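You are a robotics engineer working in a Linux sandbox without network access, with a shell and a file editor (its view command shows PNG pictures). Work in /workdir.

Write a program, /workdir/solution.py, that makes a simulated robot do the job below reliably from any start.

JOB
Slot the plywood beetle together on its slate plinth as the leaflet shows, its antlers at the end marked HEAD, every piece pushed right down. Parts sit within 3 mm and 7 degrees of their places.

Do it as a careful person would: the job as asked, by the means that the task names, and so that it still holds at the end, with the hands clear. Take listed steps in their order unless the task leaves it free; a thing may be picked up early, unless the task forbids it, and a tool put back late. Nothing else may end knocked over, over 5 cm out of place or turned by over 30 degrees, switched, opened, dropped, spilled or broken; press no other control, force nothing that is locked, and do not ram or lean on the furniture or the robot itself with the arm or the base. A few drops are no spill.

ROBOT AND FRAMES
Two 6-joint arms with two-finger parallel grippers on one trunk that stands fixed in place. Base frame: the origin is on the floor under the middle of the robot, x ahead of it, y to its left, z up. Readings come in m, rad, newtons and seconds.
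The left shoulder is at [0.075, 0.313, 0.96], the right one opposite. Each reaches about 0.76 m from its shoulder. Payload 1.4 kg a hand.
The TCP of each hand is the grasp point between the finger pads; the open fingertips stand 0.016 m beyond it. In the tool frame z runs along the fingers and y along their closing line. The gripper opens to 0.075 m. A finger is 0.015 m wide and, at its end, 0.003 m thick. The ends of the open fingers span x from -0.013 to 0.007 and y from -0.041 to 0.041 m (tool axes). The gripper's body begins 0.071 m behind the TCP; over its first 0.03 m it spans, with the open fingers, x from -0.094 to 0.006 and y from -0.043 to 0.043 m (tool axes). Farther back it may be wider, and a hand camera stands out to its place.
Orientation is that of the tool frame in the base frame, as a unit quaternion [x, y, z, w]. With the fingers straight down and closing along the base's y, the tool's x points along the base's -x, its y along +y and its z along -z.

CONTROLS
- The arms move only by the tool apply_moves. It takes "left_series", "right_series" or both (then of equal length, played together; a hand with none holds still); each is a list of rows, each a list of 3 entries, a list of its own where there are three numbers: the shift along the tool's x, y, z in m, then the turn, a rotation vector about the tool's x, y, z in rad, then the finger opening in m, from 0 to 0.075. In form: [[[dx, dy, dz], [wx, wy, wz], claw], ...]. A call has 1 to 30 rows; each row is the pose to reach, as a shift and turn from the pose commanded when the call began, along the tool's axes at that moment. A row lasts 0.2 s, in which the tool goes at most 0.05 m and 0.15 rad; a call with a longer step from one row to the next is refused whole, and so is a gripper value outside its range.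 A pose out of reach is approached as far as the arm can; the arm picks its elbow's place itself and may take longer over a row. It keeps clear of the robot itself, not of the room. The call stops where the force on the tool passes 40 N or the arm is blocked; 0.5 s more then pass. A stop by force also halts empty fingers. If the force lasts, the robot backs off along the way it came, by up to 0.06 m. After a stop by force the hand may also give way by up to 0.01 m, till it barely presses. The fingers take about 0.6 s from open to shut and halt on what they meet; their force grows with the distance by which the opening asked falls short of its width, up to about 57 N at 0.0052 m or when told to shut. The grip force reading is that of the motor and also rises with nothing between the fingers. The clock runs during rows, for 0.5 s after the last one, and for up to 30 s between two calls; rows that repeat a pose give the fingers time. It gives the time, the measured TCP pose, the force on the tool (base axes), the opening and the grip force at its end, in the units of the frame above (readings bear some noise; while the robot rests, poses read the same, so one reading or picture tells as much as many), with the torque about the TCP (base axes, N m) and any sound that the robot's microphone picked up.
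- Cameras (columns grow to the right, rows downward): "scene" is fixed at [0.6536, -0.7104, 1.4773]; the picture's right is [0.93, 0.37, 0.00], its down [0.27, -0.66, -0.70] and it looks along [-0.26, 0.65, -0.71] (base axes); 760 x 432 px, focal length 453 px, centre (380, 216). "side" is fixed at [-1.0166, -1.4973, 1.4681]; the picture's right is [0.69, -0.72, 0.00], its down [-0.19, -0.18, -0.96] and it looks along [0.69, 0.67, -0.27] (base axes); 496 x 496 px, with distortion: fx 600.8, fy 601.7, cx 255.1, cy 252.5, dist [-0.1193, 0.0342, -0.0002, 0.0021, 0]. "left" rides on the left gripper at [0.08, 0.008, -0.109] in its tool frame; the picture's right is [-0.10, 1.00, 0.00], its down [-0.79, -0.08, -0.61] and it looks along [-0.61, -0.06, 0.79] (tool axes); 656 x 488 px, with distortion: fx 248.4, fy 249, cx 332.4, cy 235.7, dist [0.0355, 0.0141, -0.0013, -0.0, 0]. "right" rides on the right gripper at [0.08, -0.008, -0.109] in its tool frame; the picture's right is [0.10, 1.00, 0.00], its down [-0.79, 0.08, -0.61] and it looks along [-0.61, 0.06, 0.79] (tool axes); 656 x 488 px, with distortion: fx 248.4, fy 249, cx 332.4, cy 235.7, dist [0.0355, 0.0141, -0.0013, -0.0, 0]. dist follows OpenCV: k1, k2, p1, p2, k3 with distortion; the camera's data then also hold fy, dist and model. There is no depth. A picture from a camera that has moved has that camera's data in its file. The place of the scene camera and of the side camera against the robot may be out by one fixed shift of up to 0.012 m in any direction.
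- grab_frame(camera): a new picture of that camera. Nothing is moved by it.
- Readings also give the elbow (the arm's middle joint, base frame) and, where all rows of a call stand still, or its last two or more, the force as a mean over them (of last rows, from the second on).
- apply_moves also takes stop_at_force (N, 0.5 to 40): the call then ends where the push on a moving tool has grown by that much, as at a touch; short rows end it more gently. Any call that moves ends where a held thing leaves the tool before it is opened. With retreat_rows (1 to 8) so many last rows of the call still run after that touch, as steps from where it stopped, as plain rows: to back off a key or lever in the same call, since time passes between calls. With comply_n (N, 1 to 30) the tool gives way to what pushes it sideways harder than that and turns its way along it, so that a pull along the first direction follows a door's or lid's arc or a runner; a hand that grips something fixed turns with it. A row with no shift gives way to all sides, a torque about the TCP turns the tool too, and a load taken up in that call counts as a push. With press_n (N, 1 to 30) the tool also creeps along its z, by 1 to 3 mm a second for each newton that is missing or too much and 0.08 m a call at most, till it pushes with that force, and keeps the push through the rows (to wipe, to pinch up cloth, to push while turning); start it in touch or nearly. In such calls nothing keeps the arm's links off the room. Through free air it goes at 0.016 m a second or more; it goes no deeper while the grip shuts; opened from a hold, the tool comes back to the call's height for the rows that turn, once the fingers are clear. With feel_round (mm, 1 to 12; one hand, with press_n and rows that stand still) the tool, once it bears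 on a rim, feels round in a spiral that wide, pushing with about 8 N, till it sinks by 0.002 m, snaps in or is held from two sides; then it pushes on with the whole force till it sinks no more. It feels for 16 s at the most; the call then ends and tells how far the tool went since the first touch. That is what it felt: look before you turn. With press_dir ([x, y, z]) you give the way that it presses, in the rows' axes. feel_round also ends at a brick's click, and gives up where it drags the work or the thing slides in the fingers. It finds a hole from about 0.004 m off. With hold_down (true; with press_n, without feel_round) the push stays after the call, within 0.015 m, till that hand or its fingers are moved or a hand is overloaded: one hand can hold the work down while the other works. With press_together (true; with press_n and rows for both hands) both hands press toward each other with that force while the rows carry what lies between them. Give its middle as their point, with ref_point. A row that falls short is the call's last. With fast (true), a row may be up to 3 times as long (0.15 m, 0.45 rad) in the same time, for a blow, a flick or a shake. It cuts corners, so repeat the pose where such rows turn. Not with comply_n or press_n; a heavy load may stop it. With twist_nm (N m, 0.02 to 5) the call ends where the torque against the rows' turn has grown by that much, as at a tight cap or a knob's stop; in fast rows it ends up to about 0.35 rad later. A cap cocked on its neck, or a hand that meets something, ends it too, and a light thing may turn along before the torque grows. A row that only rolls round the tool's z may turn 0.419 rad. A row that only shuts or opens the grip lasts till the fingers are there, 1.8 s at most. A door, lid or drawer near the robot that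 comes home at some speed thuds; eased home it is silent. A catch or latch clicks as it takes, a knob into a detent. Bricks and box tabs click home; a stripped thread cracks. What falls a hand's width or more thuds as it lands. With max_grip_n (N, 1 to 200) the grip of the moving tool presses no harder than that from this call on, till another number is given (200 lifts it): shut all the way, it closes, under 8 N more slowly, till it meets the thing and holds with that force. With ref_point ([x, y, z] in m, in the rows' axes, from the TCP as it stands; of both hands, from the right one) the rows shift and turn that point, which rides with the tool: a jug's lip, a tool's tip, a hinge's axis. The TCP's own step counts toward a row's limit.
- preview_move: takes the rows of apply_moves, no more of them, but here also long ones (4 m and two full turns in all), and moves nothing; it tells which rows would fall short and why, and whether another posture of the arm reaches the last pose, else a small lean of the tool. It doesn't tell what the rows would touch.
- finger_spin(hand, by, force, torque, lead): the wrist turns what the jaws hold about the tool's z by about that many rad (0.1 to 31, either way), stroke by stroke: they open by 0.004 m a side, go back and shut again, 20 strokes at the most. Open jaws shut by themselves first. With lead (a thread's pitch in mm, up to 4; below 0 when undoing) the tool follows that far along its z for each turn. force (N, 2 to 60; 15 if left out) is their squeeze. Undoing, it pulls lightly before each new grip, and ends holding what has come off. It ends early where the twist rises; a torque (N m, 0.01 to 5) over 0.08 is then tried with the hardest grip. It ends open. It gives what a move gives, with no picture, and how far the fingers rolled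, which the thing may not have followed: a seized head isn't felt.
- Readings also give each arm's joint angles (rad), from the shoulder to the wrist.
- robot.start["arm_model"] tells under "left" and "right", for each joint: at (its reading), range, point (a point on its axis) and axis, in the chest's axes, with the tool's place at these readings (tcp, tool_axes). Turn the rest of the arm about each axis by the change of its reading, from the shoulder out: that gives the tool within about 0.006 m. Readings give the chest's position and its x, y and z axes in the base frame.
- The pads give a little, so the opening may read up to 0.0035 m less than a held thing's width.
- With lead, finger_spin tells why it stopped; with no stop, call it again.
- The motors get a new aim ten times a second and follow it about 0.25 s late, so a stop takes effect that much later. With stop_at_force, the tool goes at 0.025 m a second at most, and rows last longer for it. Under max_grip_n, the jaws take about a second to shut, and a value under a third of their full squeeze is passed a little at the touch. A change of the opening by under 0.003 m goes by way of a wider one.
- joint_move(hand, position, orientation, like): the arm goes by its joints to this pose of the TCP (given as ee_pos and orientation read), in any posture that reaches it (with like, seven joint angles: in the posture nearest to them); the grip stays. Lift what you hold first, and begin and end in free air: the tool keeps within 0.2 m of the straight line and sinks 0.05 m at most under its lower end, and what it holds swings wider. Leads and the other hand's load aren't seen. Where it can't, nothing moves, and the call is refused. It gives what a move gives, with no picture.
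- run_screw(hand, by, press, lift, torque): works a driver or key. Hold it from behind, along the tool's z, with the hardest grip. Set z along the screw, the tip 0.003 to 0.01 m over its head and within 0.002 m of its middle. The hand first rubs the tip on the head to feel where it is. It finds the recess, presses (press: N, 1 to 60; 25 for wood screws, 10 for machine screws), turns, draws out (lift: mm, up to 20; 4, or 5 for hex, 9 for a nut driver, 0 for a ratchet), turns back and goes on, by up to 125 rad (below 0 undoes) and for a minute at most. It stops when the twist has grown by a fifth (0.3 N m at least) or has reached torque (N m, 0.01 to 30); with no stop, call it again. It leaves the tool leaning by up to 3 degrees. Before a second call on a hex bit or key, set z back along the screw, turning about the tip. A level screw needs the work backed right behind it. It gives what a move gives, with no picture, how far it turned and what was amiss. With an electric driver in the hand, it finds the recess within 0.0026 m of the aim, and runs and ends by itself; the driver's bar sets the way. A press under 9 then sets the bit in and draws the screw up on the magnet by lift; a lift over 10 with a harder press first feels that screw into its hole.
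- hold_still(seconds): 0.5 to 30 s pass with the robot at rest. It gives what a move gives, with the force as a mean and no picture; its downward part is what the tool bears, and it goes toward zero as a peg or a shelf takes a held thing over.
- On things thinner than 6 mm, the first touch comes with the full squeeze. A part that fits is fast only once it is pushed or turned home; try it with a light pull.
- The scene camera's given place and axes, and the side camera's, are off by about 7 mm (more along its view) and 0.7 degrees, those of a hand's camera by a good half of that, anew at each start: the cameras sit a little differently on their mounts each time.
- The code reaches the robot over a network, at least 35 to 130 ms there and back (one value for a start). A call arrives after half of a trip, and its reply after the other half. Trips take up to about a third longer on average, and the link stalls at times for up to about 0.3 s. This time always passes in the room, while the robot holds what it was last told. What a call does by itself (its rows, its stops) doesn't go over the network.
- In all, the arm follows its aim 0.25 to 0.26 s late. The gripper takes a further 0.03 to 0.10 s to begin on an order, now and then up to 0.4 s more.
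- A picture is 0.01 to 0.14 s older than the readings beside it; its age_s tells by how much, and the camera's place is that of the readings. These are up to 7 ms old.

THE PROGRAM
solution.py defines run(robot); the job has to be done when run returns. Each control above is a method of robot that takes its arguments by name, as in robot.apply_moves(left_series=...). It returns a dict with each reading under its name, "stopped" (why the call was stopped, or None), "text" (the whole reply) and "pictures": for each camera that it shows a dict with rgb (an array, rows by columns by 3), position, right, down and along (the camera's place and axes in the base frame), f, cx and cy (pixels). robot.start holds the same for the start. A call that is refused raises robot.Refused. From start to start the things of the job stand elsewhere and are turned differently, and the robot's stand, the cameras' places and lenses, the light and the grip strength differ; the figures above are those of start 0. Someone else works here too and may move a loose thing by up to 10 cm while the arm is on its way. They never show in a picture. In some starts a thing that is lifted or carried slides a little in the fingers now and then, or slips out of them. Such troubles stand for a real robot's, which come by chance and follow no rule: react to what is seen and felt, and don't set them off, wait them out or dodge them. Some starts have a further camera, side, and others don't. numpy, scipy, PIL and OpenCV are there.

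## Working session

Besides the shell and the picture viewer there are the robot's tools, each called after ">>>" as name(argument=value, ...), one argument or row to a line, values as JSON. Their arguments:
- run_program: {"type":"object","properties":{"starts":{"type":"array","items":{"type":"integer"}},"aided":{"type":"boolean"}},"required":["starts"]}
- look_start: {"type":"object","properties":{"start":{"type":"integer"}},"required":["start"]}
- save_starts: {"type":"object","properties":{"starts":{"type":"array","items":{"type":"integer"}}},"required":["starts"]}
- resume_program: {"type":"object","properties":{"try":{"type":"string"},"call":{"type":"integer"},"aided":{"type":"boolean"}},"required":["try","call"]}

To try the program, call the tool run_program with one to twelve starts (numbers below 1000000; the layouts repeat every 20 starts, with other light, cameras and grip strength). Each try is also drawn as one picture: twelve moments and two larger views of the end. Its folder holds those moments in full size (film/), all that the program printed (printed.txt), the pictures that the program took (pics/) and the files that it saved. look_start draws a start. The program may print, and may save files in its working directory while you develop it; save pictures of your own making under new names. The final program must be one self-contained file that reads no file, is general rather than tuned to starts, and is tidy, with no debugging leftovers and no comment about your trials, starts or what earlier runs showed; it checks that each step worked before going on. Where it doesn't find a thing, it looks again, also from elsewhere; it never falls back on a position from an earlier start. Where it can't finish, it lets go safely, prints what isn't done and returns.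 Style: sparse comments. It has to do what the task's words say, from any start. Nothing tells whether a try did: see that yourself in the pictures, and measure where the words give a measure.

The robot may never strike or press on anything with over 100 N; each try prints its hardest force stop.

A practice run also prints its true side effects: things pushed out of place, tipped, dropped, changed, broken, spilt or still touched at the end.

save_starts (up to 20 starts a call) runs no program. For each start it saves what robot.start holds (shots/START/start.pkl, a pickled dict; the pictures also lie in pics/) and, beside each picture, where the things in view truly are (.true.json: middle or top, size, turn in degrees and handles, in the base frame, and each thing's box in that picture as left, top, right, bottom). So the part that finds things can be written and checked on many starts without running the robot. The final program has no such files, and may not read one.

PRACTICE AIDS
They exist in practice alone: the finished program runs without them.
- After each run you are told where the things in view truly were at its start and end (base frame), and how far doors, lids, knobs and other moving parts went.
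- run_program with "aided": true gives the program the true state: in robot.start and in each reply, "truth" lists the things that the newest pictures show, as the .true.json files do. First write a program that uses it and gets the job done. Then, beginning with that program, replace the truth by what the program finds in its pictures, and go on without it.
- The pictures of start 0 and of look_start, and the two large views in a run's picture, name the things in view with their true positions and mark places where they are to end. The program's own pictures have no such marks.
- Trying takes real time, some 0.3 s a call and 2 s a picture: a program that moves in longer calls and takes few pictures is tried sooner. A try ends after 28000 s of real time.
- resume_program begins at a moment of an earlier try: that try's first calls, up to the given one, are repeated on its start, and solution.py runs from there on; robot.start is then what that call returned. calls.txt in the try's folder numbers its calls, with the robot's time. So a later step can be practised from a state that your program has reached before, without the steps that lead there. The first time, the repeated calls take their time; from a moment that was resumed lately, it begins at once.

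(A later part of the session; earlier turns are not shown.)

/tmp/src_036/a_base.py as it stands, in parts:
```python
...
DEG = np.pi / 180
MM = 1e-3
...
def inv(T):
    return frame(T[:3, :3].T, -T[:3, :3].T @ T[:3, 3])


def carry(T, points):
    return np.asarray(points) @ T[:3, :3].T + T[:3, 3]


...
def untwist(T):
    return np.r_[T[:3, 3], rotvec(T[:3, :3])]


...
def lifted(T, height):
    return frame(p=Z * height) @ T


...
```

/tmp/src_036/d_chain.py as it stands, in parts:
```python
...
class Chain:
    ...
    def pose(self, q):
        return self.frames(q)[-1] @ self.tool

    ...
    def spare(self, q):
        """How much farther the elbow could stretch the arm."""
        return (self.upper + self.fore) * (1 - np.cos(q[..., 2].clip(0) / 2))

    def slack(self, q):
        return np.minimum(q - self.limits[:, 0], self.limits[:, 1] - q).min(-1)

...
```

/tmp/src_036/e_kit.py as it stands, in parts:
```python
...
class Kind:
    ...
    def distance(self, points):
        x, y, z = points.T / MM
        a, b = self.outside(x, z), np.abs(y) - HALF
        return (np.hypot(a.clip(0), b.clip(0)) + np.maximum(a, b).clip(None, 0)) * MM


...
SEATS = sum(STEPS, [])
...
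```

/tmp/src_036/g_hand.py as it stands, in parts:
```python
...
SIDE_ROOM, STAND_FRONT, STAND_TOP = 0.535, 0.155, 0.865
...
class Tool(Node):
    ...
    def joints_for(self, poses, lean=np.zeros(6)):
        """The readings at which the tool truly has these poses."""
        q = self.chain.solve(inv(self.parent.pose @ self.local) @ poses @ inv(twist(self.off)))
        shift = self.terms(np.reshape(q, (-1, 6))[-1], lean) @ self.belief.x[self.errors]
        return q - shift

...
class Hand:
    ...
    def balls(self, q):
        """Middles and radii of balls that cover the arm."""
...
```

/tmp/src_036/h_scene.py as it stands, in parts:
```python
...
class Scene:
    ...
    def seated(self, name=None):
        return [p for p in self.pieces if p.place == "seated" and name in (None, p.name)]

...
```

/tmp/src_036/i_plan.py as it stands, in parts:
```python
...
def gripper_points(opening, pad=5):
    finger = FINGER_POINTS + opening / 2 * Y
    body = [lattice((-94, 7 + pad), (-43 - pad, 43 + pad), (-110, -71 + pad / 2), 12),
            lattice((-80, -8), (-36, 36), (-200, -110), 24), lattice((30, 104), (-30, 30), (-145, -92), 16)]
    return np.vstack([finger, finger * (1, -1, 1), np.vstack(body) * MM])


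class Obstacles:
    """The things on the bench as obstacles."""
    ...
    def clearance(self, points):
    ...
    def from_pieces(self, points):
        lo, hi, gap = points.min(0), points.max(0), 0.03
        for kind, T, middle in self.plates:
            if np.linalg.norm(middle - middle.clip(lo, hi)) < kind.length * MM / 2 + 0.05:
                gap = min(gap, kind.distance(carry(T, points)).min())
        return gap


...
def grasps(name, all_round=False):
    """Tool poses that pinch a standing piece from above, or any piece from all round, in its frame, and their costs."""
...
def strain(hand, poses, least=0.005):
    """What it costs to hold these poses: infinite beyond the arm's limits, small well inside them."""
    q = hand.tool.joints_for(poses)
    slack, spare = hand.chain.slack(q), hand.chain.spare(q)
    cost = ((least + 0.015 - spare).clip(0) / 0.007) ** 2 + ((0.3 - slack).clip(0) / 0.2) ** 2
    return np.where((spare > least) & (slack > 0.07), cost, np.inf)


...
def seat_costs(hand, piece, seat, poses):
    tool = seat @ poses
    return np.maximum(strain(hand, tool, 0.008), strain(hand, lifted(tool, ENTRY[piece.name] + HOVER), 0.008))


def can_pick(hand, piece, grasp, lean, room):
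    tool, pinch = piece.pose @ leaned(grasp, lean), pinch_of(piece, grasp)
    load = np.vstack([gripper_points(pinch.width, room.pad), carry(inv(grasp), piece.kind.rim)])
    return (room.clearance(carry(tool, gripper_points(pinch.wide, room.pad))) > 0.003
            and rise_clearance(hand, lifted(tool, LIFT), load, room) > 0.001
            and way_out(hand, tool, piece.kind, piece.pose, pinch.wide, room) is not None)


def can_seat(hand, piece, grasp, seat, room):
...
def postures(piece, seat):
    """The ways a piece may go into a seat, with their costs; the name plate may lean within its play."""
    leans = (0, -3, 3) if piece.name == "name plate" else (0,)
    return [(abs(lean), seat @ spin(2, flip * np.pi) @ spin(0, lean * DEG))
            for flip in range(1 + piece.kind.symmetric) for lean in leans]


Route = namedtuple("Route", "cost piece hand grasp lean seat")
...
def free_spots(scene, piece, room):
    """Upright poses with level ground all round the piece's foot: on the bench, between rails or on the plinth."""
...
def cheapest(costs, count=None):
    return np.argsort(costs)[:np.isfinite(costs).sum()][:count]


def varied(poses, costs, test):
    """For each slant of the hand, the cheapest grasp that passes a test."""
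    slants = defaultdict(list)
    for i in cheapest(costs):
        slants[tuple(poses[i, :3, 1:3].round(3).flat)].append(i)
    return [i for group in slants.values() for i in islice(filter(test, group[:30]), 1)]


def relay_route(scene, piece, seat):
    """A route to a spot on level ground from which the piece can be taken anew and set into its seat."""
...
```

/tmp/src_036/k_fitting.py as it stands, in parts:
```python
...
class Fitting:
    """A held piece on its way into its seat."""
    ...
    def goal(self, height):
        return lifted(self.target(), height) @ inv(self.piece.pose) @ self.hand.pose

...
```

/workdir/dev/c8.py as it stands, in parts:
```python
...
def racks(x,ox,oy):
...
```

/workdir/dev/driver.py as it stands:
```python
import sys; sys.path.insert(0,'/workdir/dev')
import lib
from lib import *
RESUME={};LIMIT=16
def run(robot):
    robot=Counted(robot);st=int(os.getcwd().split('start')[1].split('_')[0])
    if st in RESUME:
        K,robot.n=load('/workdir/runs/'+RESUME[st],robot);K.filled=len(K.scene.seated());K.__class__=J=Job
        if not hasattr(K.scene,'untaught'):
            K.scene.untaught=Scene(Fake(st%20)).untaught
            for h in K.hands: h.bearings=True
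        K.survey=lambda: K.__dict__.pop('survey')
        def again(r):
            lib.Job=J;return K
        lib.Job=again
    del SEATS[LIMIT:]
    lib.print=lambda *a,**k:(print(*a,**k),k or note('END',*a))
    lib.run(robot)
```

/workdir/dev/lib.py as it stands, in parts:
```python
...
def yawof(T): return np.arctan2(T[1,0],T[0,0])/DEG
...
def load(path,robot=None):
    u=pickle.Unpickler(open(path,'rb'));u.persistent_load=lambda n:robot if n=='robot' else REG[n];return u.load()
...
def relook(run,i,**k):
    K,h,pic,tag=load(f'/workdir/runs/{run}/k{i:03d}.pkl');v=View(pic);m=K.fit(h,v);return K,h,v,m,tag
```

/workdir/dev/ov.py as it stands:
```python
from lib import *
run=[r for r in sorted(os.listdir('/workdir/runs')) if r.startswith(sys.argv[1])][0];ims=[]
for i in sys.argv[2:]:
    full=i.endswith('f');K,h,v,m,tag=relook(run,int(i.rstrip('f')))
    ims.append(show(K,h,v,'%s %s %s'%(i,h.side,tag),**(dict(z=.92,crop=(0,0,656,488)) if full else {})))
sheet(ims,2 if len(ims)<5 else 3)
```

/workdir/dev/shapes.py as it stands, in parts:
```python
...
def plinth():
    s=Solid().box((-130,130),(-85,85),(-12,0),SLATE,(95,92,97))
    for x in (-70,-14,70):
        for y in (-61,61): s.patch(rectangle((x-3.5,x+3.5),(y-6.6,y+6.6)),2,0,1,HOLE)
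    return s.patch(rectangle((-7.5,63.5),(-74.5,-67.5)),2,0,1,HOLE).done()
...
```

View /workdir/pics/a.png

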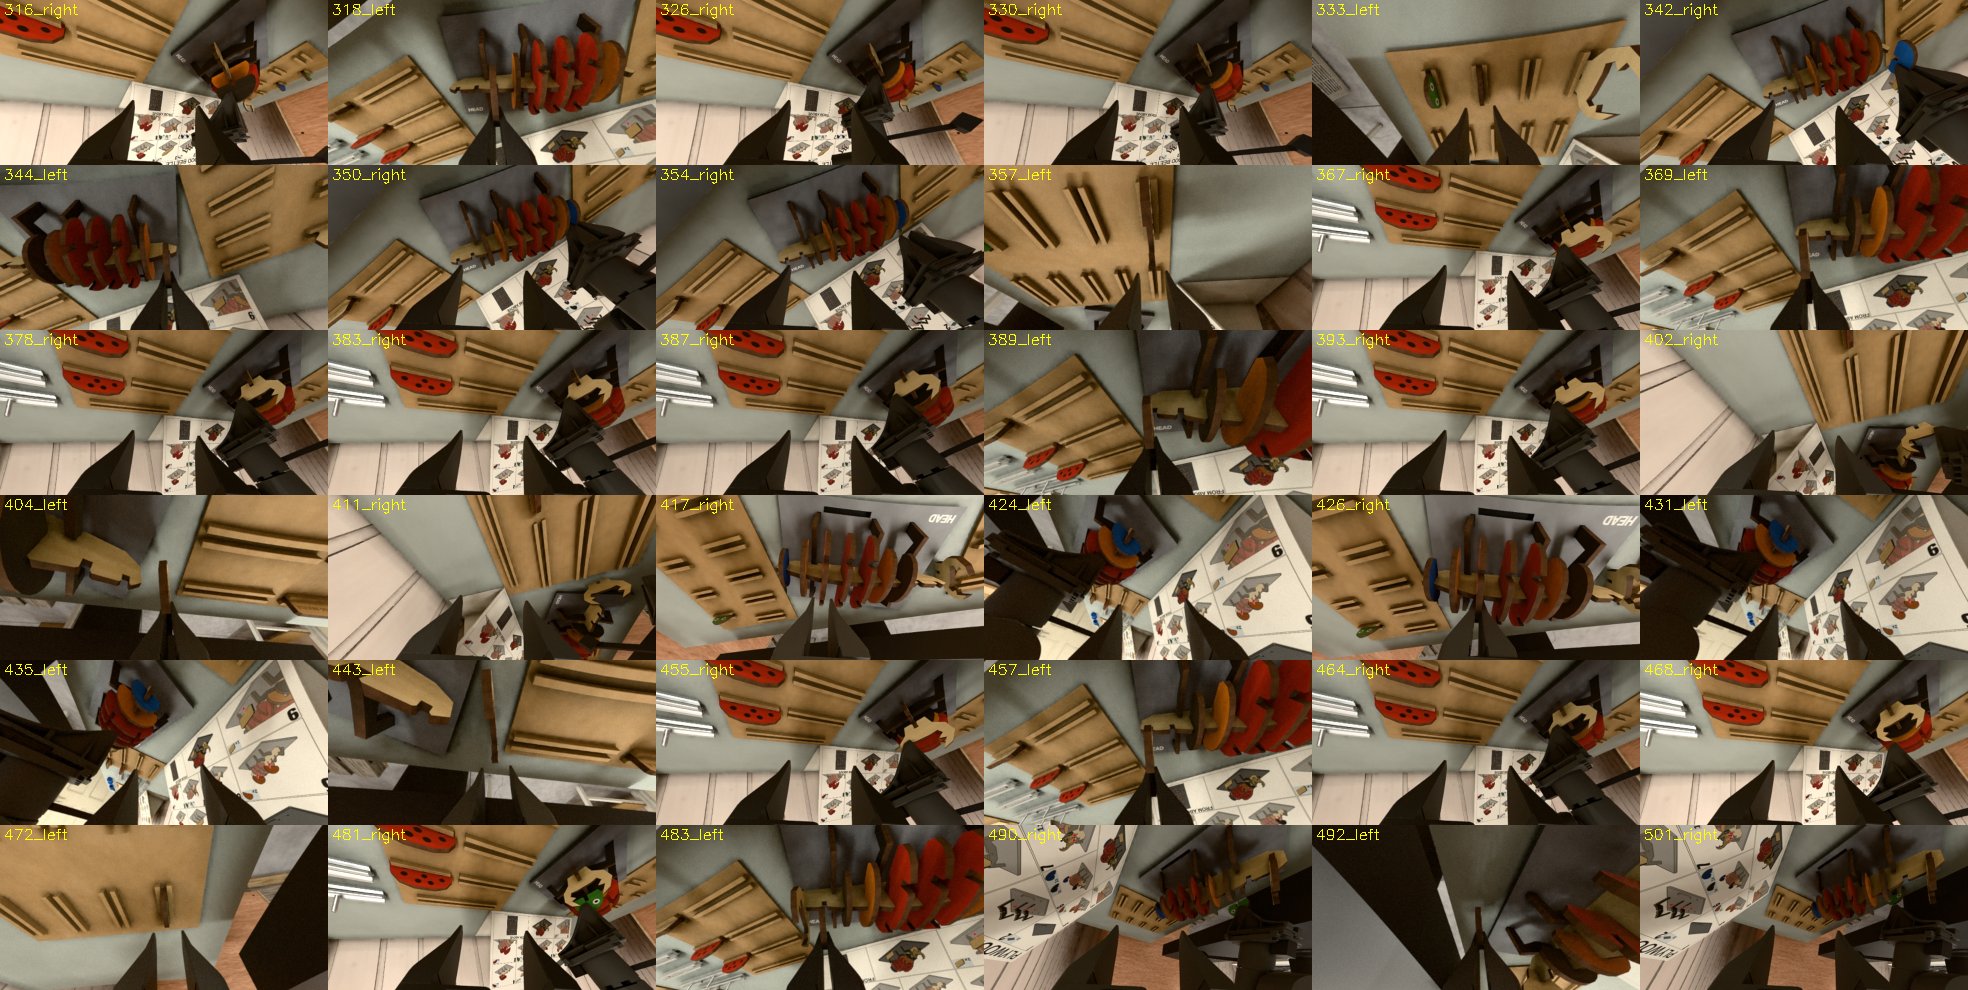

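```bash
cd /workdir; cp dev/driver.py solution.py; cat dev/lib.py | head -120
```

```text
import glob as _g,os,sys,pickle,json,time
os.environ.setdefault('OMP_NUM_THREADS','1');os.environ.setdefault('OPENBLAS_NUM_THREADS','1')
for _f in sorted(_g.glob('/workdir/src/[a-z]_*.py')): exec(compile(open(_f).read(),_f,'exec'))
from vw import g,sheet,lab
np.set_printoptions(precision=2,suppress=True,linewidth=200)
class Fake:
    def __init__(s,st): s.start=pickle.load(open(f'/workdir/shots/{st}/start.pkl','rb'))
def truth(st): return json.load(open(f'/workdir/shots/{st}/pics/000_scene.true.json'))['things']
def overlay(v,bodies,wanted,z=2,crop=None,p=.7):
    u,vv=np.meshgrid(np.arange(v.w*z)/z,np.arange(v.h*z)/z)
    U=np.stack([u,vv],-1)
    if crop: U=U[int(crop[1]*z):int(crop[3]*z),int(crop[0]*z):int(crop[2]*z)]
    im=np.ascontiguousarray(g((255*v.sample(U)**(1/GAMMA)).clip(0,255)[:,:,::-1],p))
    if wanted:
        uv=v.edge_points(bodies,wanted,3)[2]
        if crop: uv=uv-crop[:2]
        for a in uv: cv2.circle(im,tuple(np.round(a*z*16).astype(int)),8,(0,255,0),-1,cv2.LINE_AA,4)
    return im
def yawof(T): return np.arctan2(T[1,0],T[0,0])/DEG
LAY={0:(0,0),1:(0,-50),2:(-50,0),3:(-150,0),4:(-200,0),5:(-50,-50),6:(-150,50),7:(-50,50),8:(-50,-50),9:(-50,50),10:(-50,50),11:(-100,0),12:(0,50),13:(-100,50),14:(-150,0),15:(-100,0),16:(-50,-50),17:(-50,-50),18:(-100,0),19:(0,0)}
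PL={0:(.522,.025,-163),1:(.534,-.021,101),2:(.474,.017,-83),3:(.405,.01,-100),4:(.319,.029,70),5:(.495,-.029,-113),6:(.377,.069,-87),7:(.469,.128,171),8:(.491,-.039,-80),9:(.49,.071,-114),10:(.47,.051,31),11:(.419,.044,26),12:(.548,.075,-99),13:(.468,.078,-91),14:(.392,.005,-93),15:(.426,.015,-88),16:(.478,-.094,-178),17:(.467,.003,-177),18:(.39,.008,-93),19:(.522,.07,-165)}
def ideal(st):
    S=Scene(Fake(st));ox,oy=LAY[st]
    S.racks[0].put(S.bench,frame(p=[.545+ox*MM,-.279+oy*MM,0]),ANYWHERE*0);S.racks[1].put(S.bench,frame(p=[.545+ox*MM,.3025+oy*MM,0]),ANYWHERE*0)
    S.plinth.put(S.bench,frame(turn(Z*PL[st][2]*DEG),[*PL[st][:2],0]),ANYWHERE*0)
    for s in S.slabs: s.found=True
    return S
COUNT=[0];LOGF=[None];T0=time.time()
class Counted:
    def __init__(s,r,n=0): s.r,s.n,s.start,s.last=r,n,r.start,None
    def __getattr__(s,k):
        f=getattr(s.r,k)
        if k=='Refused': return f
        def call(**a):
            s.n+=1;s.last=r=f(**a)
            t=' '.join(l[:110] for l in r['text'].split('\n') if l.strip() and not l.strip().startswith(('clock','left_','right_','chest','stops so far','truth')) and 'joints allow' not in l)
            if k!='grab_frame' and (t or r.get('stopped')): note('!!',k,s.n,t[:200] or r.get('stopped'))
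            return r
        return call
REG={}
for _n,_k in KINDS.items(): REG['k'+_n]=_k;REG['s'+_n]=_k.solid
class _P(pickle.Pickler):
    def persistent_id(s,o):
        if isinstance(o,(Counted,Fake)): return 'robot'
        if isinstance(o,(Kind,Solid)): return next((n for n,v in REG.items() if v is o),None)
def dump(o,path): _P(open(path,'wb')).dump(o)
def load(path,robot=None):
    u=pickle.Unpickler(open(path,'rb'));u.persistent_load=lambda n:robot if n=='robot' else REG[n];return u.load()
def show(K,h,v,tag='',z=1.5,crop=None):
    S=K.scene;v.pose=h.camera.pose;th=S.things()
    if crop is None:
        f=h.other.piece or h.piece
        c=np.array([330,160]) if f is None or f is h.piece else v.project(carry(inv(v.pose),f.pose[:3,3])).clip((200,150),(456,338))
        crop=(int(c[0])-200,int(c[1])-150,int(c[0])+200,int(c[1])+150)
    return lab(overlay(v,S.bodies(th),th,z=z,crop=crop),tag)
def note(*w):
    if LOGF[0] is None: LOGF[0]=open('log.txt','w')
    if w[0]=='before look':
        COUNT[0]+=1;_,K,h,v=w;tag=sys._getframe(2).f_code.co_name;dump((K,h,{k:x for k,x in v.picture.items()},tag),'k%03d.pkl'%COUNT[0]);return
    if w[0]=='before trace':
        COUNT[0]+=1;_,K,p,vs=w;dump((K,p,{h:dict(v.picture) for h,v in vs.items()},getattr(getattr(K.hands[0].robot,'last',None),'get',lambda k:None)('truth')),'t%03d.pkl'%COUNT[0]);w=('TRACE',COUNT[0],p.name)
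    if w[0]=='found':
        _,K,p=w;n=K.hands[0].robot.n;dump((K,n),'f%03d.pkl'%n);w=('FOUND',p.name,p.place,'call',n,carry(p.pose,p.kind.middle)/MM,'tilt %.0f up %.2f'%(np.arccos(abs(p.pose[2,1]))/DEG,p.pose[2,2]))
    if w[0]=='checkpoint':
        K=w[1];k=len(K.scene.seated());n=K.hands[0].robot.n;dump((K,n),'c%02d.pkl'%k);w=('#####',k,'call',n,'cpu %.0f'%time.process_time())
    if w[0]=='look':
        _,K,h,v,m=w;tag=sys._getframe(2).f_code.co_name;th=K.scene.things();held=h.piece or h.other.piece
        low=['%s %.2f/%d'%(b.name,m.share(b),m.count(b)) for b in th if m.count(b)>40 and m.share(b)<.35]
        w=('LOOK',COUNT[0],h.side[0],tag,'%.2f/%d'%(m.share(*th),m.count(*th)))+(('held %.2f/%d'%(m.share(held),m.count(held)),held.off/MM) if held else ())+tuple(low)
        tr=h.robot.last.get('truth') if getattr(h.robot,'last',None) else None
        if tr and held:
            c=carry(held.pose,[held.kind.outline[:,0].mean()*0,0,held.kind.height*MM/2]);d=min((np.array(t['centre'])-c for t in tr),key=np.linalg.norm);w+=('true',d/MM)
    with np.printoptions(precision=1): print('%4d'%(time.time()-T0),*w,file=LOGF[0],flush=True)
def relook(run,i,**k):
    K,h,pic,tag=load(f'/workdir/runs/{run}/k{i:03d}.pkl');v=View(pic);m=K.fit(h,v);return K,h,v,m,tag
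```

>>> run_program(
  starts=[504,404],
  aided=true,
)

```text
start 504: the program ran to its end; ended at 755 s after 367 calls; force stops 0; side effects: none; picture: runs/037_start504/film.png
truly, at the start (base frame, m): slate plinth middle [0.319, 0.029, 0.746], turned 70.0 degrees; leg arch middle [0.235, -0.225, 0.774], turned -90.0 degrees; leg arch middle [0.305, -0.225, 0.774], turned -90.0 degrees; leg arch middle [0.375, -0.225, 0.774], turned -90.0 degrees; beetle spine middle [0.45, -0.28, 0.778], turned -90.0 degrees; antlers middle [0.455, 0.37, 0.78], turned -90.0 degrees; head piece middle [0.26, 0.37, 0.765], turned -90.0 degrees; neck shield middle [0.39, 0.37, 0.768], turned -90.0 degrees; middle rib middle [0.235, 0.25, 0.769], turned -90.0 degrees; large rib middle [0.345, 0.25, 0.774], turned -90.0 degrees; large rib middle [0.4, 0.25, 0.774], turned -90.0 degrees; large rib middle [0.455, 0.25, 0.774], turned -90.0 degrees; middle rib middle [0.29, 0.25, 0.769], turned -90.0 degrees; tail rib middle [0.325, 0.37, 0.765], turned -90.0 degrees; wing case middle [0.305, -0.36, 0.769], turned -90.0 degrees; wing case middle [0.375, -0.36, 0.769], turned -90.0 degrees
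truly, at the end (base frame, m): slate plinth middle [0.319, 0.029, 0.746], turned 70.0 degrees; leg arch middle [0.314, 0.015, 0.77], turned -20.0 degrees; leg arch middle [0.295, -0.037, 0.77], turned -20.0 degrees; leg arch middle [0.343, 0.094, 0.77], turned -20.0 degrees; beetle spine middle [0.319, 0.028, 0.804], turned 70.0 degrees; antlers middle [0.28, -0.076, 0.828], turned -20.0 degrees; head piece middle [0.19, 0.021, 0.759], turned 90.0 degrees; neck shield middle [0.299, -0.024, 0.816], turned -20.0 degrees; middle rib middle [0.31, 0.002, 0.817], turned -21.0 degrees; large rib middle [0.319, 0.028, 0.821], turned -20.0 degrees; large rib middle [0.328, 0.055, 0.821], turned -21.0 degrees; large rib middle [0.338, 0.081, 0.821], turned -20.0 degrees; middle rib middle [0.348, 0.107, 0.817], turned -20.0 degrees; tail rib middle [0.357, 0.133, 0.812], turned -20.0 degrees; wing case middle [0.305, -0.36, 0.769], turned -90.0 degrees; wing case middle [0.375, -0.36, 0.769], turned -90.0 degrees
Stopped: the head piece does not go in. Not done: head piece, wing case, wing case, name plate.

start 404: the program ran to its end; ended at 944 s after 460 calls; force stops 0; side effects: none; picture: runs/037_start404/film.png
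truly, at the start (base frame, m): slate plinth middle [0.319, 0.029, 0.746], turned 70.0 degrees; leg arch middle [0.235, -0.225, 0.774], turned -90.0 degrees; leg arch middle [0.305, -0.225, 0.774], turned -90.0 degrees; leg arch middle [0.375, -0.225, 0.774], turned -90.0 degrees; beetle spine middle [0.45, -0.28, 0.778], turned -90.0 degrees; antlers middle [0.455, 0.37, 0.78], turned -90.0 degrees; head piece middle [0.26, 0.37, 0.765], turned -90.0 degrees; neck shield middle [0.39, 0.37, 0.768], turned -90.0 degrees; middle rib middle [0.235, 0.25, 0.769], turned -90.0 degrees; large rib middle [0.345, 0.25, 0.774], turned -90.0 degrees; large rib middle [0.4, 0.25, 0.774], turned -90.0 degrees; large rib middle [0.455, 0.25, 0.774], turned -90.0 degrees; middle rib middle [0.29, 0.25, 0.769], turned -90.0 degrees; tail rib middle [0.325, 0.37, 0.765], turned -90.0 degrees; wing case middle [0.305, -0.36, 0.769], turned -90.0 degrees; wing case middle [0.375, -0.36, 0.769], turned -90.0 degrees
truly, at the end (base frame, m): slate plinth middle [0.319, 0.029, 0.746], turned 70.0 degrees; leg arch middle [0.314, 0.016, 0.77], turned -20.0 degrees; leg arch middle [0.295, -0.037, 0.77], turned -20.0 degrees; leg arch middle [0.343, 0.094, 0.77], turned -20.0 degrees; beetle spine middle [0.319, 0.029, 0.803], turned 70.0 degrees; antlers middle [0.28, -0.076, 0.828], turned -20.0 degrees; head piece middle [0.29, -0.05, 0.812], turned 160.0 degrees; neck shield middle [0.299, -0.024, 0.816], turned -20.0 degrees; middle rib middle [0.309, 0.003, 0.817], turned -20.0 degrees; large rib middle [0.318, 0.029, 0.821], turned -20.0 degrees; large rib middle [0.328, 0.055, 0.821], turned -20.0 degrees; large rib middle [0.338, 0.081, 0.821], turned -20.0 degrees; middle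 rib middle [0.347, 0.108, 0.817], turned -20.0 degrees; tail rib middle [0.357, 0.134, 0.812], turned -20.0 degrees; wing case middle [0.354, 0.046, 0.836], turned 69.0 degrees; wing case middle [0.303, 0.064, 0.836], turned 70.0 degrees
The beetle is built, with every piece right down.
```

```bash
cd /workdir; cp /tmp/solution_036.py solution.py; dev/sm 037
```

```text
== 037_start404 1342 s  16 call 450 cpu 69
leg p1 w0 | leg p1 w2 R | leg p4 w4 R | spine p1 w0 | large p1 w0 | large p1 w0 | large p1 w0 R R R | middle p1 w0 | middle p1 w0 R R R | neck p1 w0 R | tail p1 w0 R | antlers p1 w0 | head p1 w0 R | wing p1 w0 R | wing p1 w0 R | name p1 w1 R R R R | 
1342 END The beetle is built, with every piece right down.
== 037_start504 1053 s  12 call 331 cpu 67
leg p1 w2 R | leg p1 w3 R R | leg p1 w0 R | spine p1 w0 | large p1 w0 | large p1 w0 R | large p1 w0 R | middle p1 w0 R R | middle p1 w0 R R R R | neck p1 w0 R | tail p1 w0 R R | antlers p1 w0 | head p0 w0 R | 
 978 !! out of reach
 987 END Stopped: the head piece does not go in. Not done: head piece, wing case, wing case, name plate.
```

```bash
cd /workdir; cmp solution.py /tmp/solution_036.py && echo same; dev/lg 037_start504 220 | tail -n 22; dev/lg 037_start404 220 | grep -A12 "===== head"
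```

```text
same
 930 ##### 12 call 331 cpu 67
 931 ===== head piece left True cost 1.1 lean 0 tilt -12 [-11.8   0.   31.1] 
 943 refit head piece 4.9 0.35 [ 7.  -0.2 -0.  49.4 -0.  -1.2]
 943 LOOK 63 l close_on 0.55/654
 946 grasp miss [-2.6  0.5 -1.5] [-0.4  0.3 -0.   0.   0.   0. ]
 950 grasp miss [-1.3  0.2 -1.3] [-1.6  1.  -0.6  0.   0.   0. ]
 951 in [-2.1 -0.9 -0.2] [-0.7  1.2  1.6]
 954 width 0.005 0.006
 973 LOOK 64 r observe 0.66/1707 held 0.54/29 [-6.5  0.   0.4  0.  -7.3 -0. ] true [-8.3  3.1  0. ]
 978 LOOK 65 l observe 0.58/2675 held 0.62/49 [-6.8  0.   0.7  0.5 -4.7 -0.5] leg arch 0.34/139 true [-8.4  3.   0. ]
 978 !! out of reach
 987 END Stopped: the head piece does not go in. Not done: head piece, wing case, wing case, name plate.
1007 watch [ 0.4 -0.9  0.9  1.4  0.6 -1. ]
1019 LOOK 66 r observe 0.54/1229 held 0.59/35 [-7.1  0.  -0.1  0.5  8.1 -0.9] true [-9.5  1.5  0.9]
1023 LOOK 67 l observe 0.61/848 held 0.62/48 [-7.   0.   0.7  1.1  6.2 -0.5] true [-9.8  1.6  0.2]
1028 grasp miss [-3.9 -2.5  8.7] [-0.4  0.3 -0.2  0.   0.   0. ]
1033 grasp miss [-0.5 -3.3  2.4] [-0.5 -2.8  7.   0.   0.   0. ]
1037 grasp miss [-1.3  1.9  2.5] [ 1.2 -3.9  7.   0.   0.   0. ]
1041 set down [ 1.   3.  15.7 23.1 15.4  5. ] [-3.5  5.3 24.6]
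1043 set down [ 1.6  3.7 15.2 28.5  9.8  4.4] [-4.8  5.9 26.5]
1045 set down [ 1.5  4.7 14.5 38.  11.1  3.4] [-2.4  6.2 28.7]
1053 LOOK 68 r set_down 0.55/1217
 977 ===== head piece left True cost 1.1 lean 0 tilt -12 [-11.8   0.   31.1] 
 989 refit head piece 0.8 0.35 [ 0.  -0.  -0.  -2.4  0.   0.1]
 989 LOOK 66 l close_on 0.57/663 head piece 0.34/51
 993 grasp miss [-2.6 -2.3 -1.2] [-0.3  0.5 -0.   0.   0.   0. ]
 996 grasp miss [-0.2 -0.5 -0.5] [-2.   0.  -0.5  0.   0.   0. ]
 997 in [ 0.2 -0.1  0.3] [ 0.1 -0.3  2.4]
1000 width 0.0053 0.006
1020 LOOK 67 r observe 0.64/1716 held 0.57/33 [ 0.2  0.  -0.  -0.  13.5 -0.1] true [-8.4  3.1  0.7]
1024 LOOK 68 l observe 0.60/2535 held 0.56/67 [ 0.5  0.1  0.1 -3.3  7.3  3.9] true [-8.4  2.8  0.8]
1031 peck [-1.  -0.9 15.7 -1.4 -2.1  0.4] [-0.9 -0.6  1.5] [-1.   0.  -0.2  0.   0.   0. ]
1035 down [ 0.1 -0.1  3.8 -2.8 -4.7  3. ] [-0.5  1.2  1.5]
1039 pressed [ -0.2  -3.9  -1.  -17.   -4.9  -0.2] [-2.5  1.   9.2]
1046 LOOK 69 r settled 0.65/1642 held 0.51/14 [ 1.   0.1 -0.5 -3.4 16.4  3.8] true [-8.6  1.7  1.9]
```

```bash
cd /workdir/dev; cat > /tmp/a1.py <<'EOF'
import sys; sys.path.insert(0,'/workdir/dev')
from lib import *
os.chdir('/tmp')
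K,h,v,m,tag=relook('037_start504',65)
S=K.scene;p=h.piece;seat0=SEATS[12][1]
for ex,way in postures(p,seat0):
    F=Fitting(K,h,way)
    if abs(F.yaw)>1: continue
    q=h.tool.joints_for(np.array([F.goal(0),F.goal(F.entry)]))
    print('q',q,'limits',h.chain.limits.T,'slack',h.chain.slack(q),'spare',h.chain.spare(q),strain(h,np.array([F.goal(0),F.goal(F.entry)]),.003))
    fingers=carry(F.goal(0),gripper_points(p.pinch.width,0));room=Obstacles(S)
    print('clear',room.clearance(fingers),room.from_pieces(fingers),np.maximum(fingers[:,0]-STAND_FRONT,fingers[:,2]-STAND_TOP).min(),fingers[:,0].min())
    for pc in S.seated(): print(pc.name,pc.kind.distance(carry(inv(pc.pose),fingers)).min()/MM)
    print('grasp',untwist(inv(p.pose)@h.pose)/MM, F.goal(0))
room=Obstacles(S,[p],0);spots=free_spots(S,p,room);print(len(spots))
g=inv(p.pose)@h.pose
c=seat_costs(h,p,spots,g);print(np.isfinite(c).sum(),sum(can_seat(h,p,g,s,room) for s in spots[np.isfinite(c)]))
t=time.time();print(relay_route(S,p,seat0),time.time()-t)
for k in cheapest(c):
    if can_seat(h,p,g,spots[k],room): print(spots[k][:3,3]/MM,round(yawof(spots[k])/DEG),round(c[k],1),end='; ')
EOF
python /tmp/a1.py | cut -c1-3000; python ov.py 037_start504 63 65
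```

```text
q [[-0.94 -0.86  1.24  1.09  0.11 -0.6 ]
 [-0.94 -0.89  1.2   1.17  0.11 -0.6 ]] limits [[-3.02 -3.11  0.03 -1.3  -1.54 -2.06]
 [ 2.58  0.49  2.81  1.78  1.54  2.06]] slack [0.69 0.61] spare [0.1  0.09] [0. 0.]
clear -0.0029262143083150756 -0.0029262143083150756 0.026239795834549162 0.1676374470273079
leg arch 58.08299143639596
leg arch 16.320633895382667
leg arch 120.56771072605567
spine -2.9262143083150756
middle rib 43.02075685082978
middle rib 133.3648359490885
large rib 58.83094870729971
large rib 79.55942556555125
large rib 104.30754645279302
tail rib 162.78800082615837
neck shield 15.842963682939356
antlers 9.315707274844701
grasp [  -3.4    -0.     29.81 3123.41    0.7  -332.79] [[-0.91  0.36  0.2   0.3 ]
 [ 0.35  0.93 -0.08 -0.06]
 [-0.21  0.   -0.98  0.82]
 [ 0.    0.    0.    1.  ]]
566
352 193
None 5.105219841003418
[307.11 318.94 745.53] 5106 0.0; [443.02 376.84 745.53] 5106 0.0; [442.87 366.85 745.53] 5106 0.0; [442.72 356.85 745.53] 5106 0.0; [442.56 346.85 745.53] 5106 0.0; [442.41 336.85 745.53] 5106 0.0; [307.42 338.94 745.53] 5106 0.0; [307.27 328.94 745.53] 5106 0.0; [441.17 256.86 745.53] 5106 0.0; [276.81 299.41 745.53] 5106 0.0; [276.65 289.41 745.53] 5106 0.0; [276.5  279.41 745.53] 5106 0.0; [276.34 269.41 745.53] 5106 0.0; [276.19 259.41 745.53] 5106 0.0; [331.03 248.56 745.53] 5106 0.0; [330.87 238.56 745.53] 5106 0.0; [330.72 228.56 745.53] 5106 0.0; [330.56 218.56 745.53] 5106 0.0; [437.87 366.92 745.53] 5106 0.0; [386.79 297.7  745.53] 5106 0.0; [386.64 287.71 745.53] 5106 0.0; [386.49 277.71 745.53] 5106 0.0; [386.33 267.71 745.53] 5106 0.0; [386.18 257.71 745.53] 5106 0.0; [441.01 246.86 745.53] 5106 0.0; [440.86 236.86 745.53] 5106 0.0; [440.71 226.86 745.53] 5106 0.0; [440.55 216.86 745.53] 5106 0.0; [438.03 376.92 745.53] 5106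 0.0; [307.73 358.93 745.53] 5106 0.0; [437.72 356.92 745.53] 5106 0.0; [437.56 346.93 745.53] 5106 0.0; [442.25 326.85 745.53] 5106 0.0; [442.1  316.85 745.53] 5106 0.0; [441.94 306.85 745.53] 5106 0.0; [441.79 296.85 745.53] 5106 0.0; [441.63 286.86 745.53] 5106 0.0; [441.48 276.86 745.53] 5106 0.0; [441.32 266.86 745.53] 5106 0.0; [255.52 137.05 739.53] -6875 0.0; [245.52 137.05 739.53] -6875 0.0; [442.1  316.85 745.53] -5207 0.0; [276.03 249.41 745.53] 5106 0.0; [275.88 239.41 745.53] 5106 0.0; [386.02 247.71 745.53] 5106 0.0; [307.58 348.94 745.53] 5106 0.0; [372.41 337.93 745.53] 5106 0.0; [372.26 327.93 745.53] 5106 0.0; [372.11 317.93 745.53] 5106 0.0; [331.8  298.56 745.53] 5106 0.0; [331.65 288.56 745.53] 5106 0.0; [331.49 278.56 745.53] 5106 0.0; [331.34 268.56 745.53] 5106 0.0; [331.18 258.56 745.53] 5106 0.0; [437.1  316.93 745.53] 5106 0.0; [385.87 237.71 745.53] 5106 0.0; [385.71 227.71 745.53] 5106 0.0; [385.56 217.71 745.53] 5106 0.0; [372.88 367.93 745.53] 5106 0.0; [372.72 357.93 745.53] 5106 0.0; [372.57 347.93 745.53] 5106 0.0; [205.52  97.05 739.53] 5157 0.0; [205.52  77.05 739.53] 5157 0.0; [205.52  57.05 739.53] 5157 0.0; [205.52  37.05 739.53] 5157 0.0; [442.25 326.85 745.53] -5207 0.0; [215.52  57.05 739.53] 5157 0.0; [215.52  37.05 739.53] 5157 0.0; [205.52 117.05 739.53] 5157 0.0; [205.52 197.05 739.53] 5157 0.0; [205.52 177.05 739.53] 5157 0.0; [225.52  97.05 739.53] 6016 0.0; [215.52  97.05 739.53] 5157 0.0; [215.52  77.05 739.53] 5157 0.0; [438.03 376.92 745.53] -5207 0.0; [441.94 306.85 745.53] -5207 0.0; [441.79 296.85 745.53] -5207 0.0; [441.63 286.86 745.53] -5207 0.0; [441.48 276.86 745.53] -5207 0.0; [441.32 266.86 745.53] -5207 0.0; [441.17 256.86 745.53] -5207 0.0; [441.01 246.86 745.53] -5207 0.0; [440.86 236.86 745.53] -5207 0.0;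 [440.71 226.86 745.53] -5207 0.0; [307.27 328.94 745.53] -5207 0.0; [225.52 117.05 739.53] 6016 0.0; [386.64 287.71 745.53] -5207 0.0; [205.52  17.05 739.53] 5157 0.0; [443.02 376.84 745.53] -5207 0.0; [205.52 157.05 739.53] 5157 0.0; [205.52 137.0
```

View /workdir/pics/a.png

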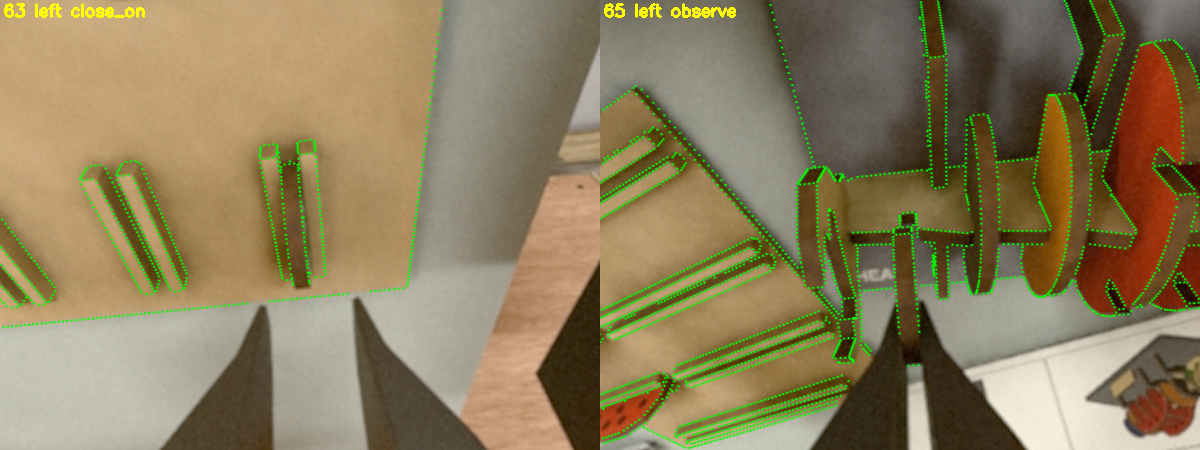

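```bash
cd /workdir/dev; cat > /tmp/a2.py <<'EOF'
import sys; sys.path.insert(0,'/workdir/dev')
from lib import *
os.chdir('/tmp')
K,h,v,m,tag=relook('037_start504',65)
scene=S=K.scene;piece=p=h.piece;seat=SEATS[12][1]
room, (poses, base) = Obstacles(scene, [piece], 0), grasps(piece.name)
spots, first, second = free_spots(scene, piece, room), [], []
first = [Route(0, piece, h, inv(piece.pose) @ h.pose, 0, None)]
for hand in scene.hands:
    for extra, way in postures(piece, seat):
        costs = extra + base + seat_costs(hand, piece, scene.plinth.pose @ way, poses)
        fits = varied(poses, costs, lambda i: can_seat(hand, piece, poses[i], scene.plinth.pose @ way, room))
        second += [Route(costs[i], piece, hand, poses[i], 0, way) for i in fits]
print(len(second),[(r.hand.side[0],round(r.cost,1)) for r in second])
a, b = (np.array([r.cost + seat_costs(r.hand, piece, spots, r.grasp) for r in routes]).T for routes in (first, second))
total, there = a.min(1) + b.min(1) + 60 * (scene.racks[0].pose[0, 3] - 0.08 - spots[:, 0, 3]).clip(0), copy(piece)
print(np.isfinite(total).sum())
for n,k in enumerate(cheapest(total)):
    there.pose=spots[k]
    ok=[can_pick(second[i].hand, there, second[i].grasp, 0, room) for i in cheapest(b[k], 12)]
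    cs=can_seat(h, piece, first[0].grasp, spots[k], room)
    if n%12==0 or (any(ok) and cs and n%3==0): print(n,spots[k][:3,3]/MM,round(yawof(spots[k])/DEG),round(total[k],1),''.join('x.'[not o] for o in ok),cs)
EOF
python /tmp/a2.py | cut -c1-600 | head -70
```

```text
36 [('l', np.float64(0.3)), ('l', np.float64(0.4)), ('l', np.float64(1.1)), ('l', np.float64(0.2)), ('l', np.float64(0.4)), ('l', np.float64(1.1)), ('r', np.float64(0.2)), ('r', np.float64(1.0)), ('r', np.float64(0.4)), ('r', np.float64(1.0)), ('r', np.float64(1.1)), ('r', np.float64(1.1)), ('r', np.float64(1.1)), ('r', np.float64(0.4)), ('r', np.float64(1.4)), ('r', np.float64(1.4)), ('r', np.float64(0.9)), ('r', np.float64(1.8)), ('r', np.float64(3.1)), ('r', np.float64(2.2)), ('r', np.float64(4.4)), ('r', np.float64(0.2)), ('r', np.float64(0.4)), ('r', np.float64(1.0)), ('r', np.float64(1.0
352
0 [ 275.52 -122.95  739.53] 10313 0.2 .....x...... False
12 [442.41 336.85 745.53] -5207 0.2 ....xx True
15 [442.87 366.85 745.53] -5207 0.2 ....xx True
18 [331.18 258.56 745.53] -5207 0.2 ....xx True
21 [307.42 338.94 745.53] -5207 0.2 ....xx True
24 [441.79 296.85 745.53] -5207 0.2 ....xx True
27 [276.03 249.41 745.53] -5207 0.2 ....xx True
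30 [276.65 289.41 745.53] -5207 0.2 ....xx True
33 [386.02 247.71 745.53] -5207 0.2 ....xx True
36 [372.72 357.93 745.53] -5207 0.2 ....xx True
39 [372.88 367.93 745.53] -5207 0.2 ....xx True
42 [372.11 317.93 745.53] -5207 0.2 ....xx True
45 [331.65 288.56 745.53] -5207 0.2 ....xx True
48 [307.73 358.93 745.53] 5106 0.2 ....xx True
51 [307.27 328.94 745.53] 5106 0.2 ....xx True
54 [307.58 348.94 745.53] -5207 0.2 ....xx True
57 [331.03 248.56 745.53] -5207 0.2 ....xx True
60 [440.86 236.86 745.53] -5207 0.2 ....xx True
63 [437.87 366.92 745.53] -5207 0.2 ....xx True
66 [275.57 219.42 745.53] 5106 0.2 ....xx True
69 [276.03 249.41 745.53] 5106 0.2 ....xx True
72 [276.5  279.41 745.53] 5106 0.2 ....xx True
75 [437.72 356.92 745.53] 5106 0.2 ....xx True
78 [386.79 297.7  745.53] 5106 0.2 ....xx True
81 [372.72 357.93 745.53] 5106 0.2 ....xx True
84 [372.26 327.93 745.53] 5106 0.2 ....xx True
87 [331.65 288.56 745.53] 5106 0.2 ....xx True
90 [386.18 257.71 745.53] 5106 0.2 ....xx True
93 [385.87 237.71 745.53] 5106 0.2 ....xx True
96 [440.71 226.86 745.53] 5106 0.2 ....xx True
99 [330.87 238.56 745.53] 5106 0.2 ....xx True
102 [331.34 268.56 745.53] 5106 0.2 ....xx True
105 [442.1  316.85 745.53] 5106 0.2 ....xx True
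108 [442.56 346.85 745.53] 5106 0.2 ....xx True
111 [443.02 376.84 745.53] 5106 0.2 ....xx True
114 [441.01 246.86 745.53] 5106 0.2 ....xx True
117 [441.79 296.85 745.53] 5106 0.2 ....xx True
120 [437.1  316.93 745.53] -5207 0.2 ....xx True
123 [386.49 277.71 745.53] -5207 0.2 ....xx True
126 [441.01 246.86 745.53] -5207 0.2 ....xx True
129 [330.87 238.56 745.53] -5207 0.2 ....xx True
132 [373.03 377.93 745.53] 5106 0.3 ....xx True
135 [330.72 228.56 745.53] -5207 0.3 ....xx True
138 [308.04 378.93 745.53] 5106 0.4 ....xx True
144 [ 265.52 -122.95  739.53] 10313 0.5 ............ False
153 [255.52 137.05 739.53] 3438 1.1 .xx..xxx.x True
156 [255.52 117.05 739.53] 4297 1.2 ........... True
168 [ 245.52 -122.95  739.53] 9454 1.7 ............ False
180 [245.52 137.05 739.53] 6016 1.8 .xxxx..xx True
183 [245.52 137.05 739.53] 5157 1.8 xxxxxxx True
192 [235.52 117.05 739.53] 1719 2.3 ............ False
195 [235.52  77.05 739.53] 4297 2.3 x.x.xxxx.xx True
198 [235.52  97.05 739.53] 4297 2.3 xxxxxxxxxxxx True
204 [ 235.52 -122.95  739.53] 8594 2.3 ............ False
216 [235.52 117.05 739.53] -8594 2.3 ............ False
228 [235.52 137.05 739.53] -7735 2.3 .......... False
234 [235.52 137.05 739.53] 5157 2.4 xxxxxxx True
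237 [235.52 137.05 739.53] 4297 2.4 xxxxxxxxx True
240 [255.52 137.05 739.53] -6016 2.4 xxxxxxxxxx True
252 [225.52 157.05 739.53] 9454 2.9 ............ False
264 [225.52  77.05 739.53] 1719 2.9 ............ False
276 [ 225.52 -122.95  739.53] 2578 2.9 ............ False
288 [225.52  77.05 739.53] 4297 2.9 x.x.xxxxxxxx True
291 [225.52  77.05 739.53] 6016 2.9 ........xx.. True
297 [225.52  97.05 739.53] 5157 2.9 xxxxxxxxxxx True
300 [225.52 117.05 739.53] 2578 2.9 ............ False
309 [225.52 137.05 739.53] 5157 3.0 xxxxxxxxx True
312 [225.52 157.05 739.53] -9454 3.0 ............ False
```

```bash
cd /workdir/dev; cat > /tmp/a3.py <<'EOF'
import sys; sys.path.insert(0,'/workdir/dev')
from lib import *
os.chdir('/tmp')
K,h,v,m,tag=relook('037_start504',67)
S=K.scene;p=h.piece
print(h.side,h.pose,p.pose,h.q)
T=lifted(h.pose,S.bench.pose[2,3]+0.015-p.pose[2,3])
pts=carry(T,gripper_points(.006,0));print(Obstacles(S).clearance(pts),Obstacles(S).from_pieces(pts),pts[:,0].min(),pts[pts[:,0]<STAND_FRONT][:,2].min() if (pts[:,0]<STAND_FRONT).any() else None)
print(h.balls(h.tool.joints_for(T)))
ims=[]
for i in (66,67,68):
    K,h,pic,tag=load(f'/workdir/runs/037_start504/k{i:03d}.pkl');ims.append(g(pic['rgb'][:,:,::-1].copy(),.6))
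cv2.imwrite('/workdir/pics/a.png',np.hstack(ims))
EOF
python /tmp/a3.py; ls /workdir/runs/037_start504/film
```

```text
left [[ 0.    1.   -0.    0.2 ]
 [ 0.98 -0.   -0.2   0.01]
 [-0.2  -0.   -0.98  0.8 ]
 [ 0.    0.    0.    1.  ]] [[ 0.   -1.    0.    0.2 ]
 [ 1.    0.    0.    0.02]
 [-0.    0.    1.    0.77]
 [ 0.    0.    0.    1.  ]] [-1.1  -1.18  1.86  0.78 -0.1   0.43]
0.00482102989583455 0.023800004959106447 0.15974334388395894 None
(array([[0.08, 0.26, 1.02],
       [0.09, 0.23, 1.08],
       [0.11, 0.21, 1.14],
       [0.12, 0.18, 1.2 ],
       [0.14, 0.14, 1.16],
       [0.16, 0.1 , 1.11],
       [0.18, 0.06, 1.07],
       [0.2 , 0.02, 1.03],
       [0.21, 0.01, 0.95],
       [0.2 , 0.03, 0.78],
       [0.2 , 0.02, 0.83],
       [0.18, 0.  , 0.88],
       [0.23, 0.01, 0.88],
       [0.21, 0.01, 0.95],
       [0.2 , 0.08, 0.9 ],
       [0.2 , 0.13, 0.89]]), array([0.06, 0.06, 0.06, 0.06, 0.06, 0.06, 0.06, 0.06, 0.06, 0.03, 0.04, 0.06, 0.06, 0.06, 0.04, 0.04]))
00_0s.png
01_29s.png
02_63s.png
03_100s.png
04_134s.png
05_173s.png
06_229s.png
07_285s.png
08_354s.png
09_496s.png
10_613s.png
11_755s.png
```

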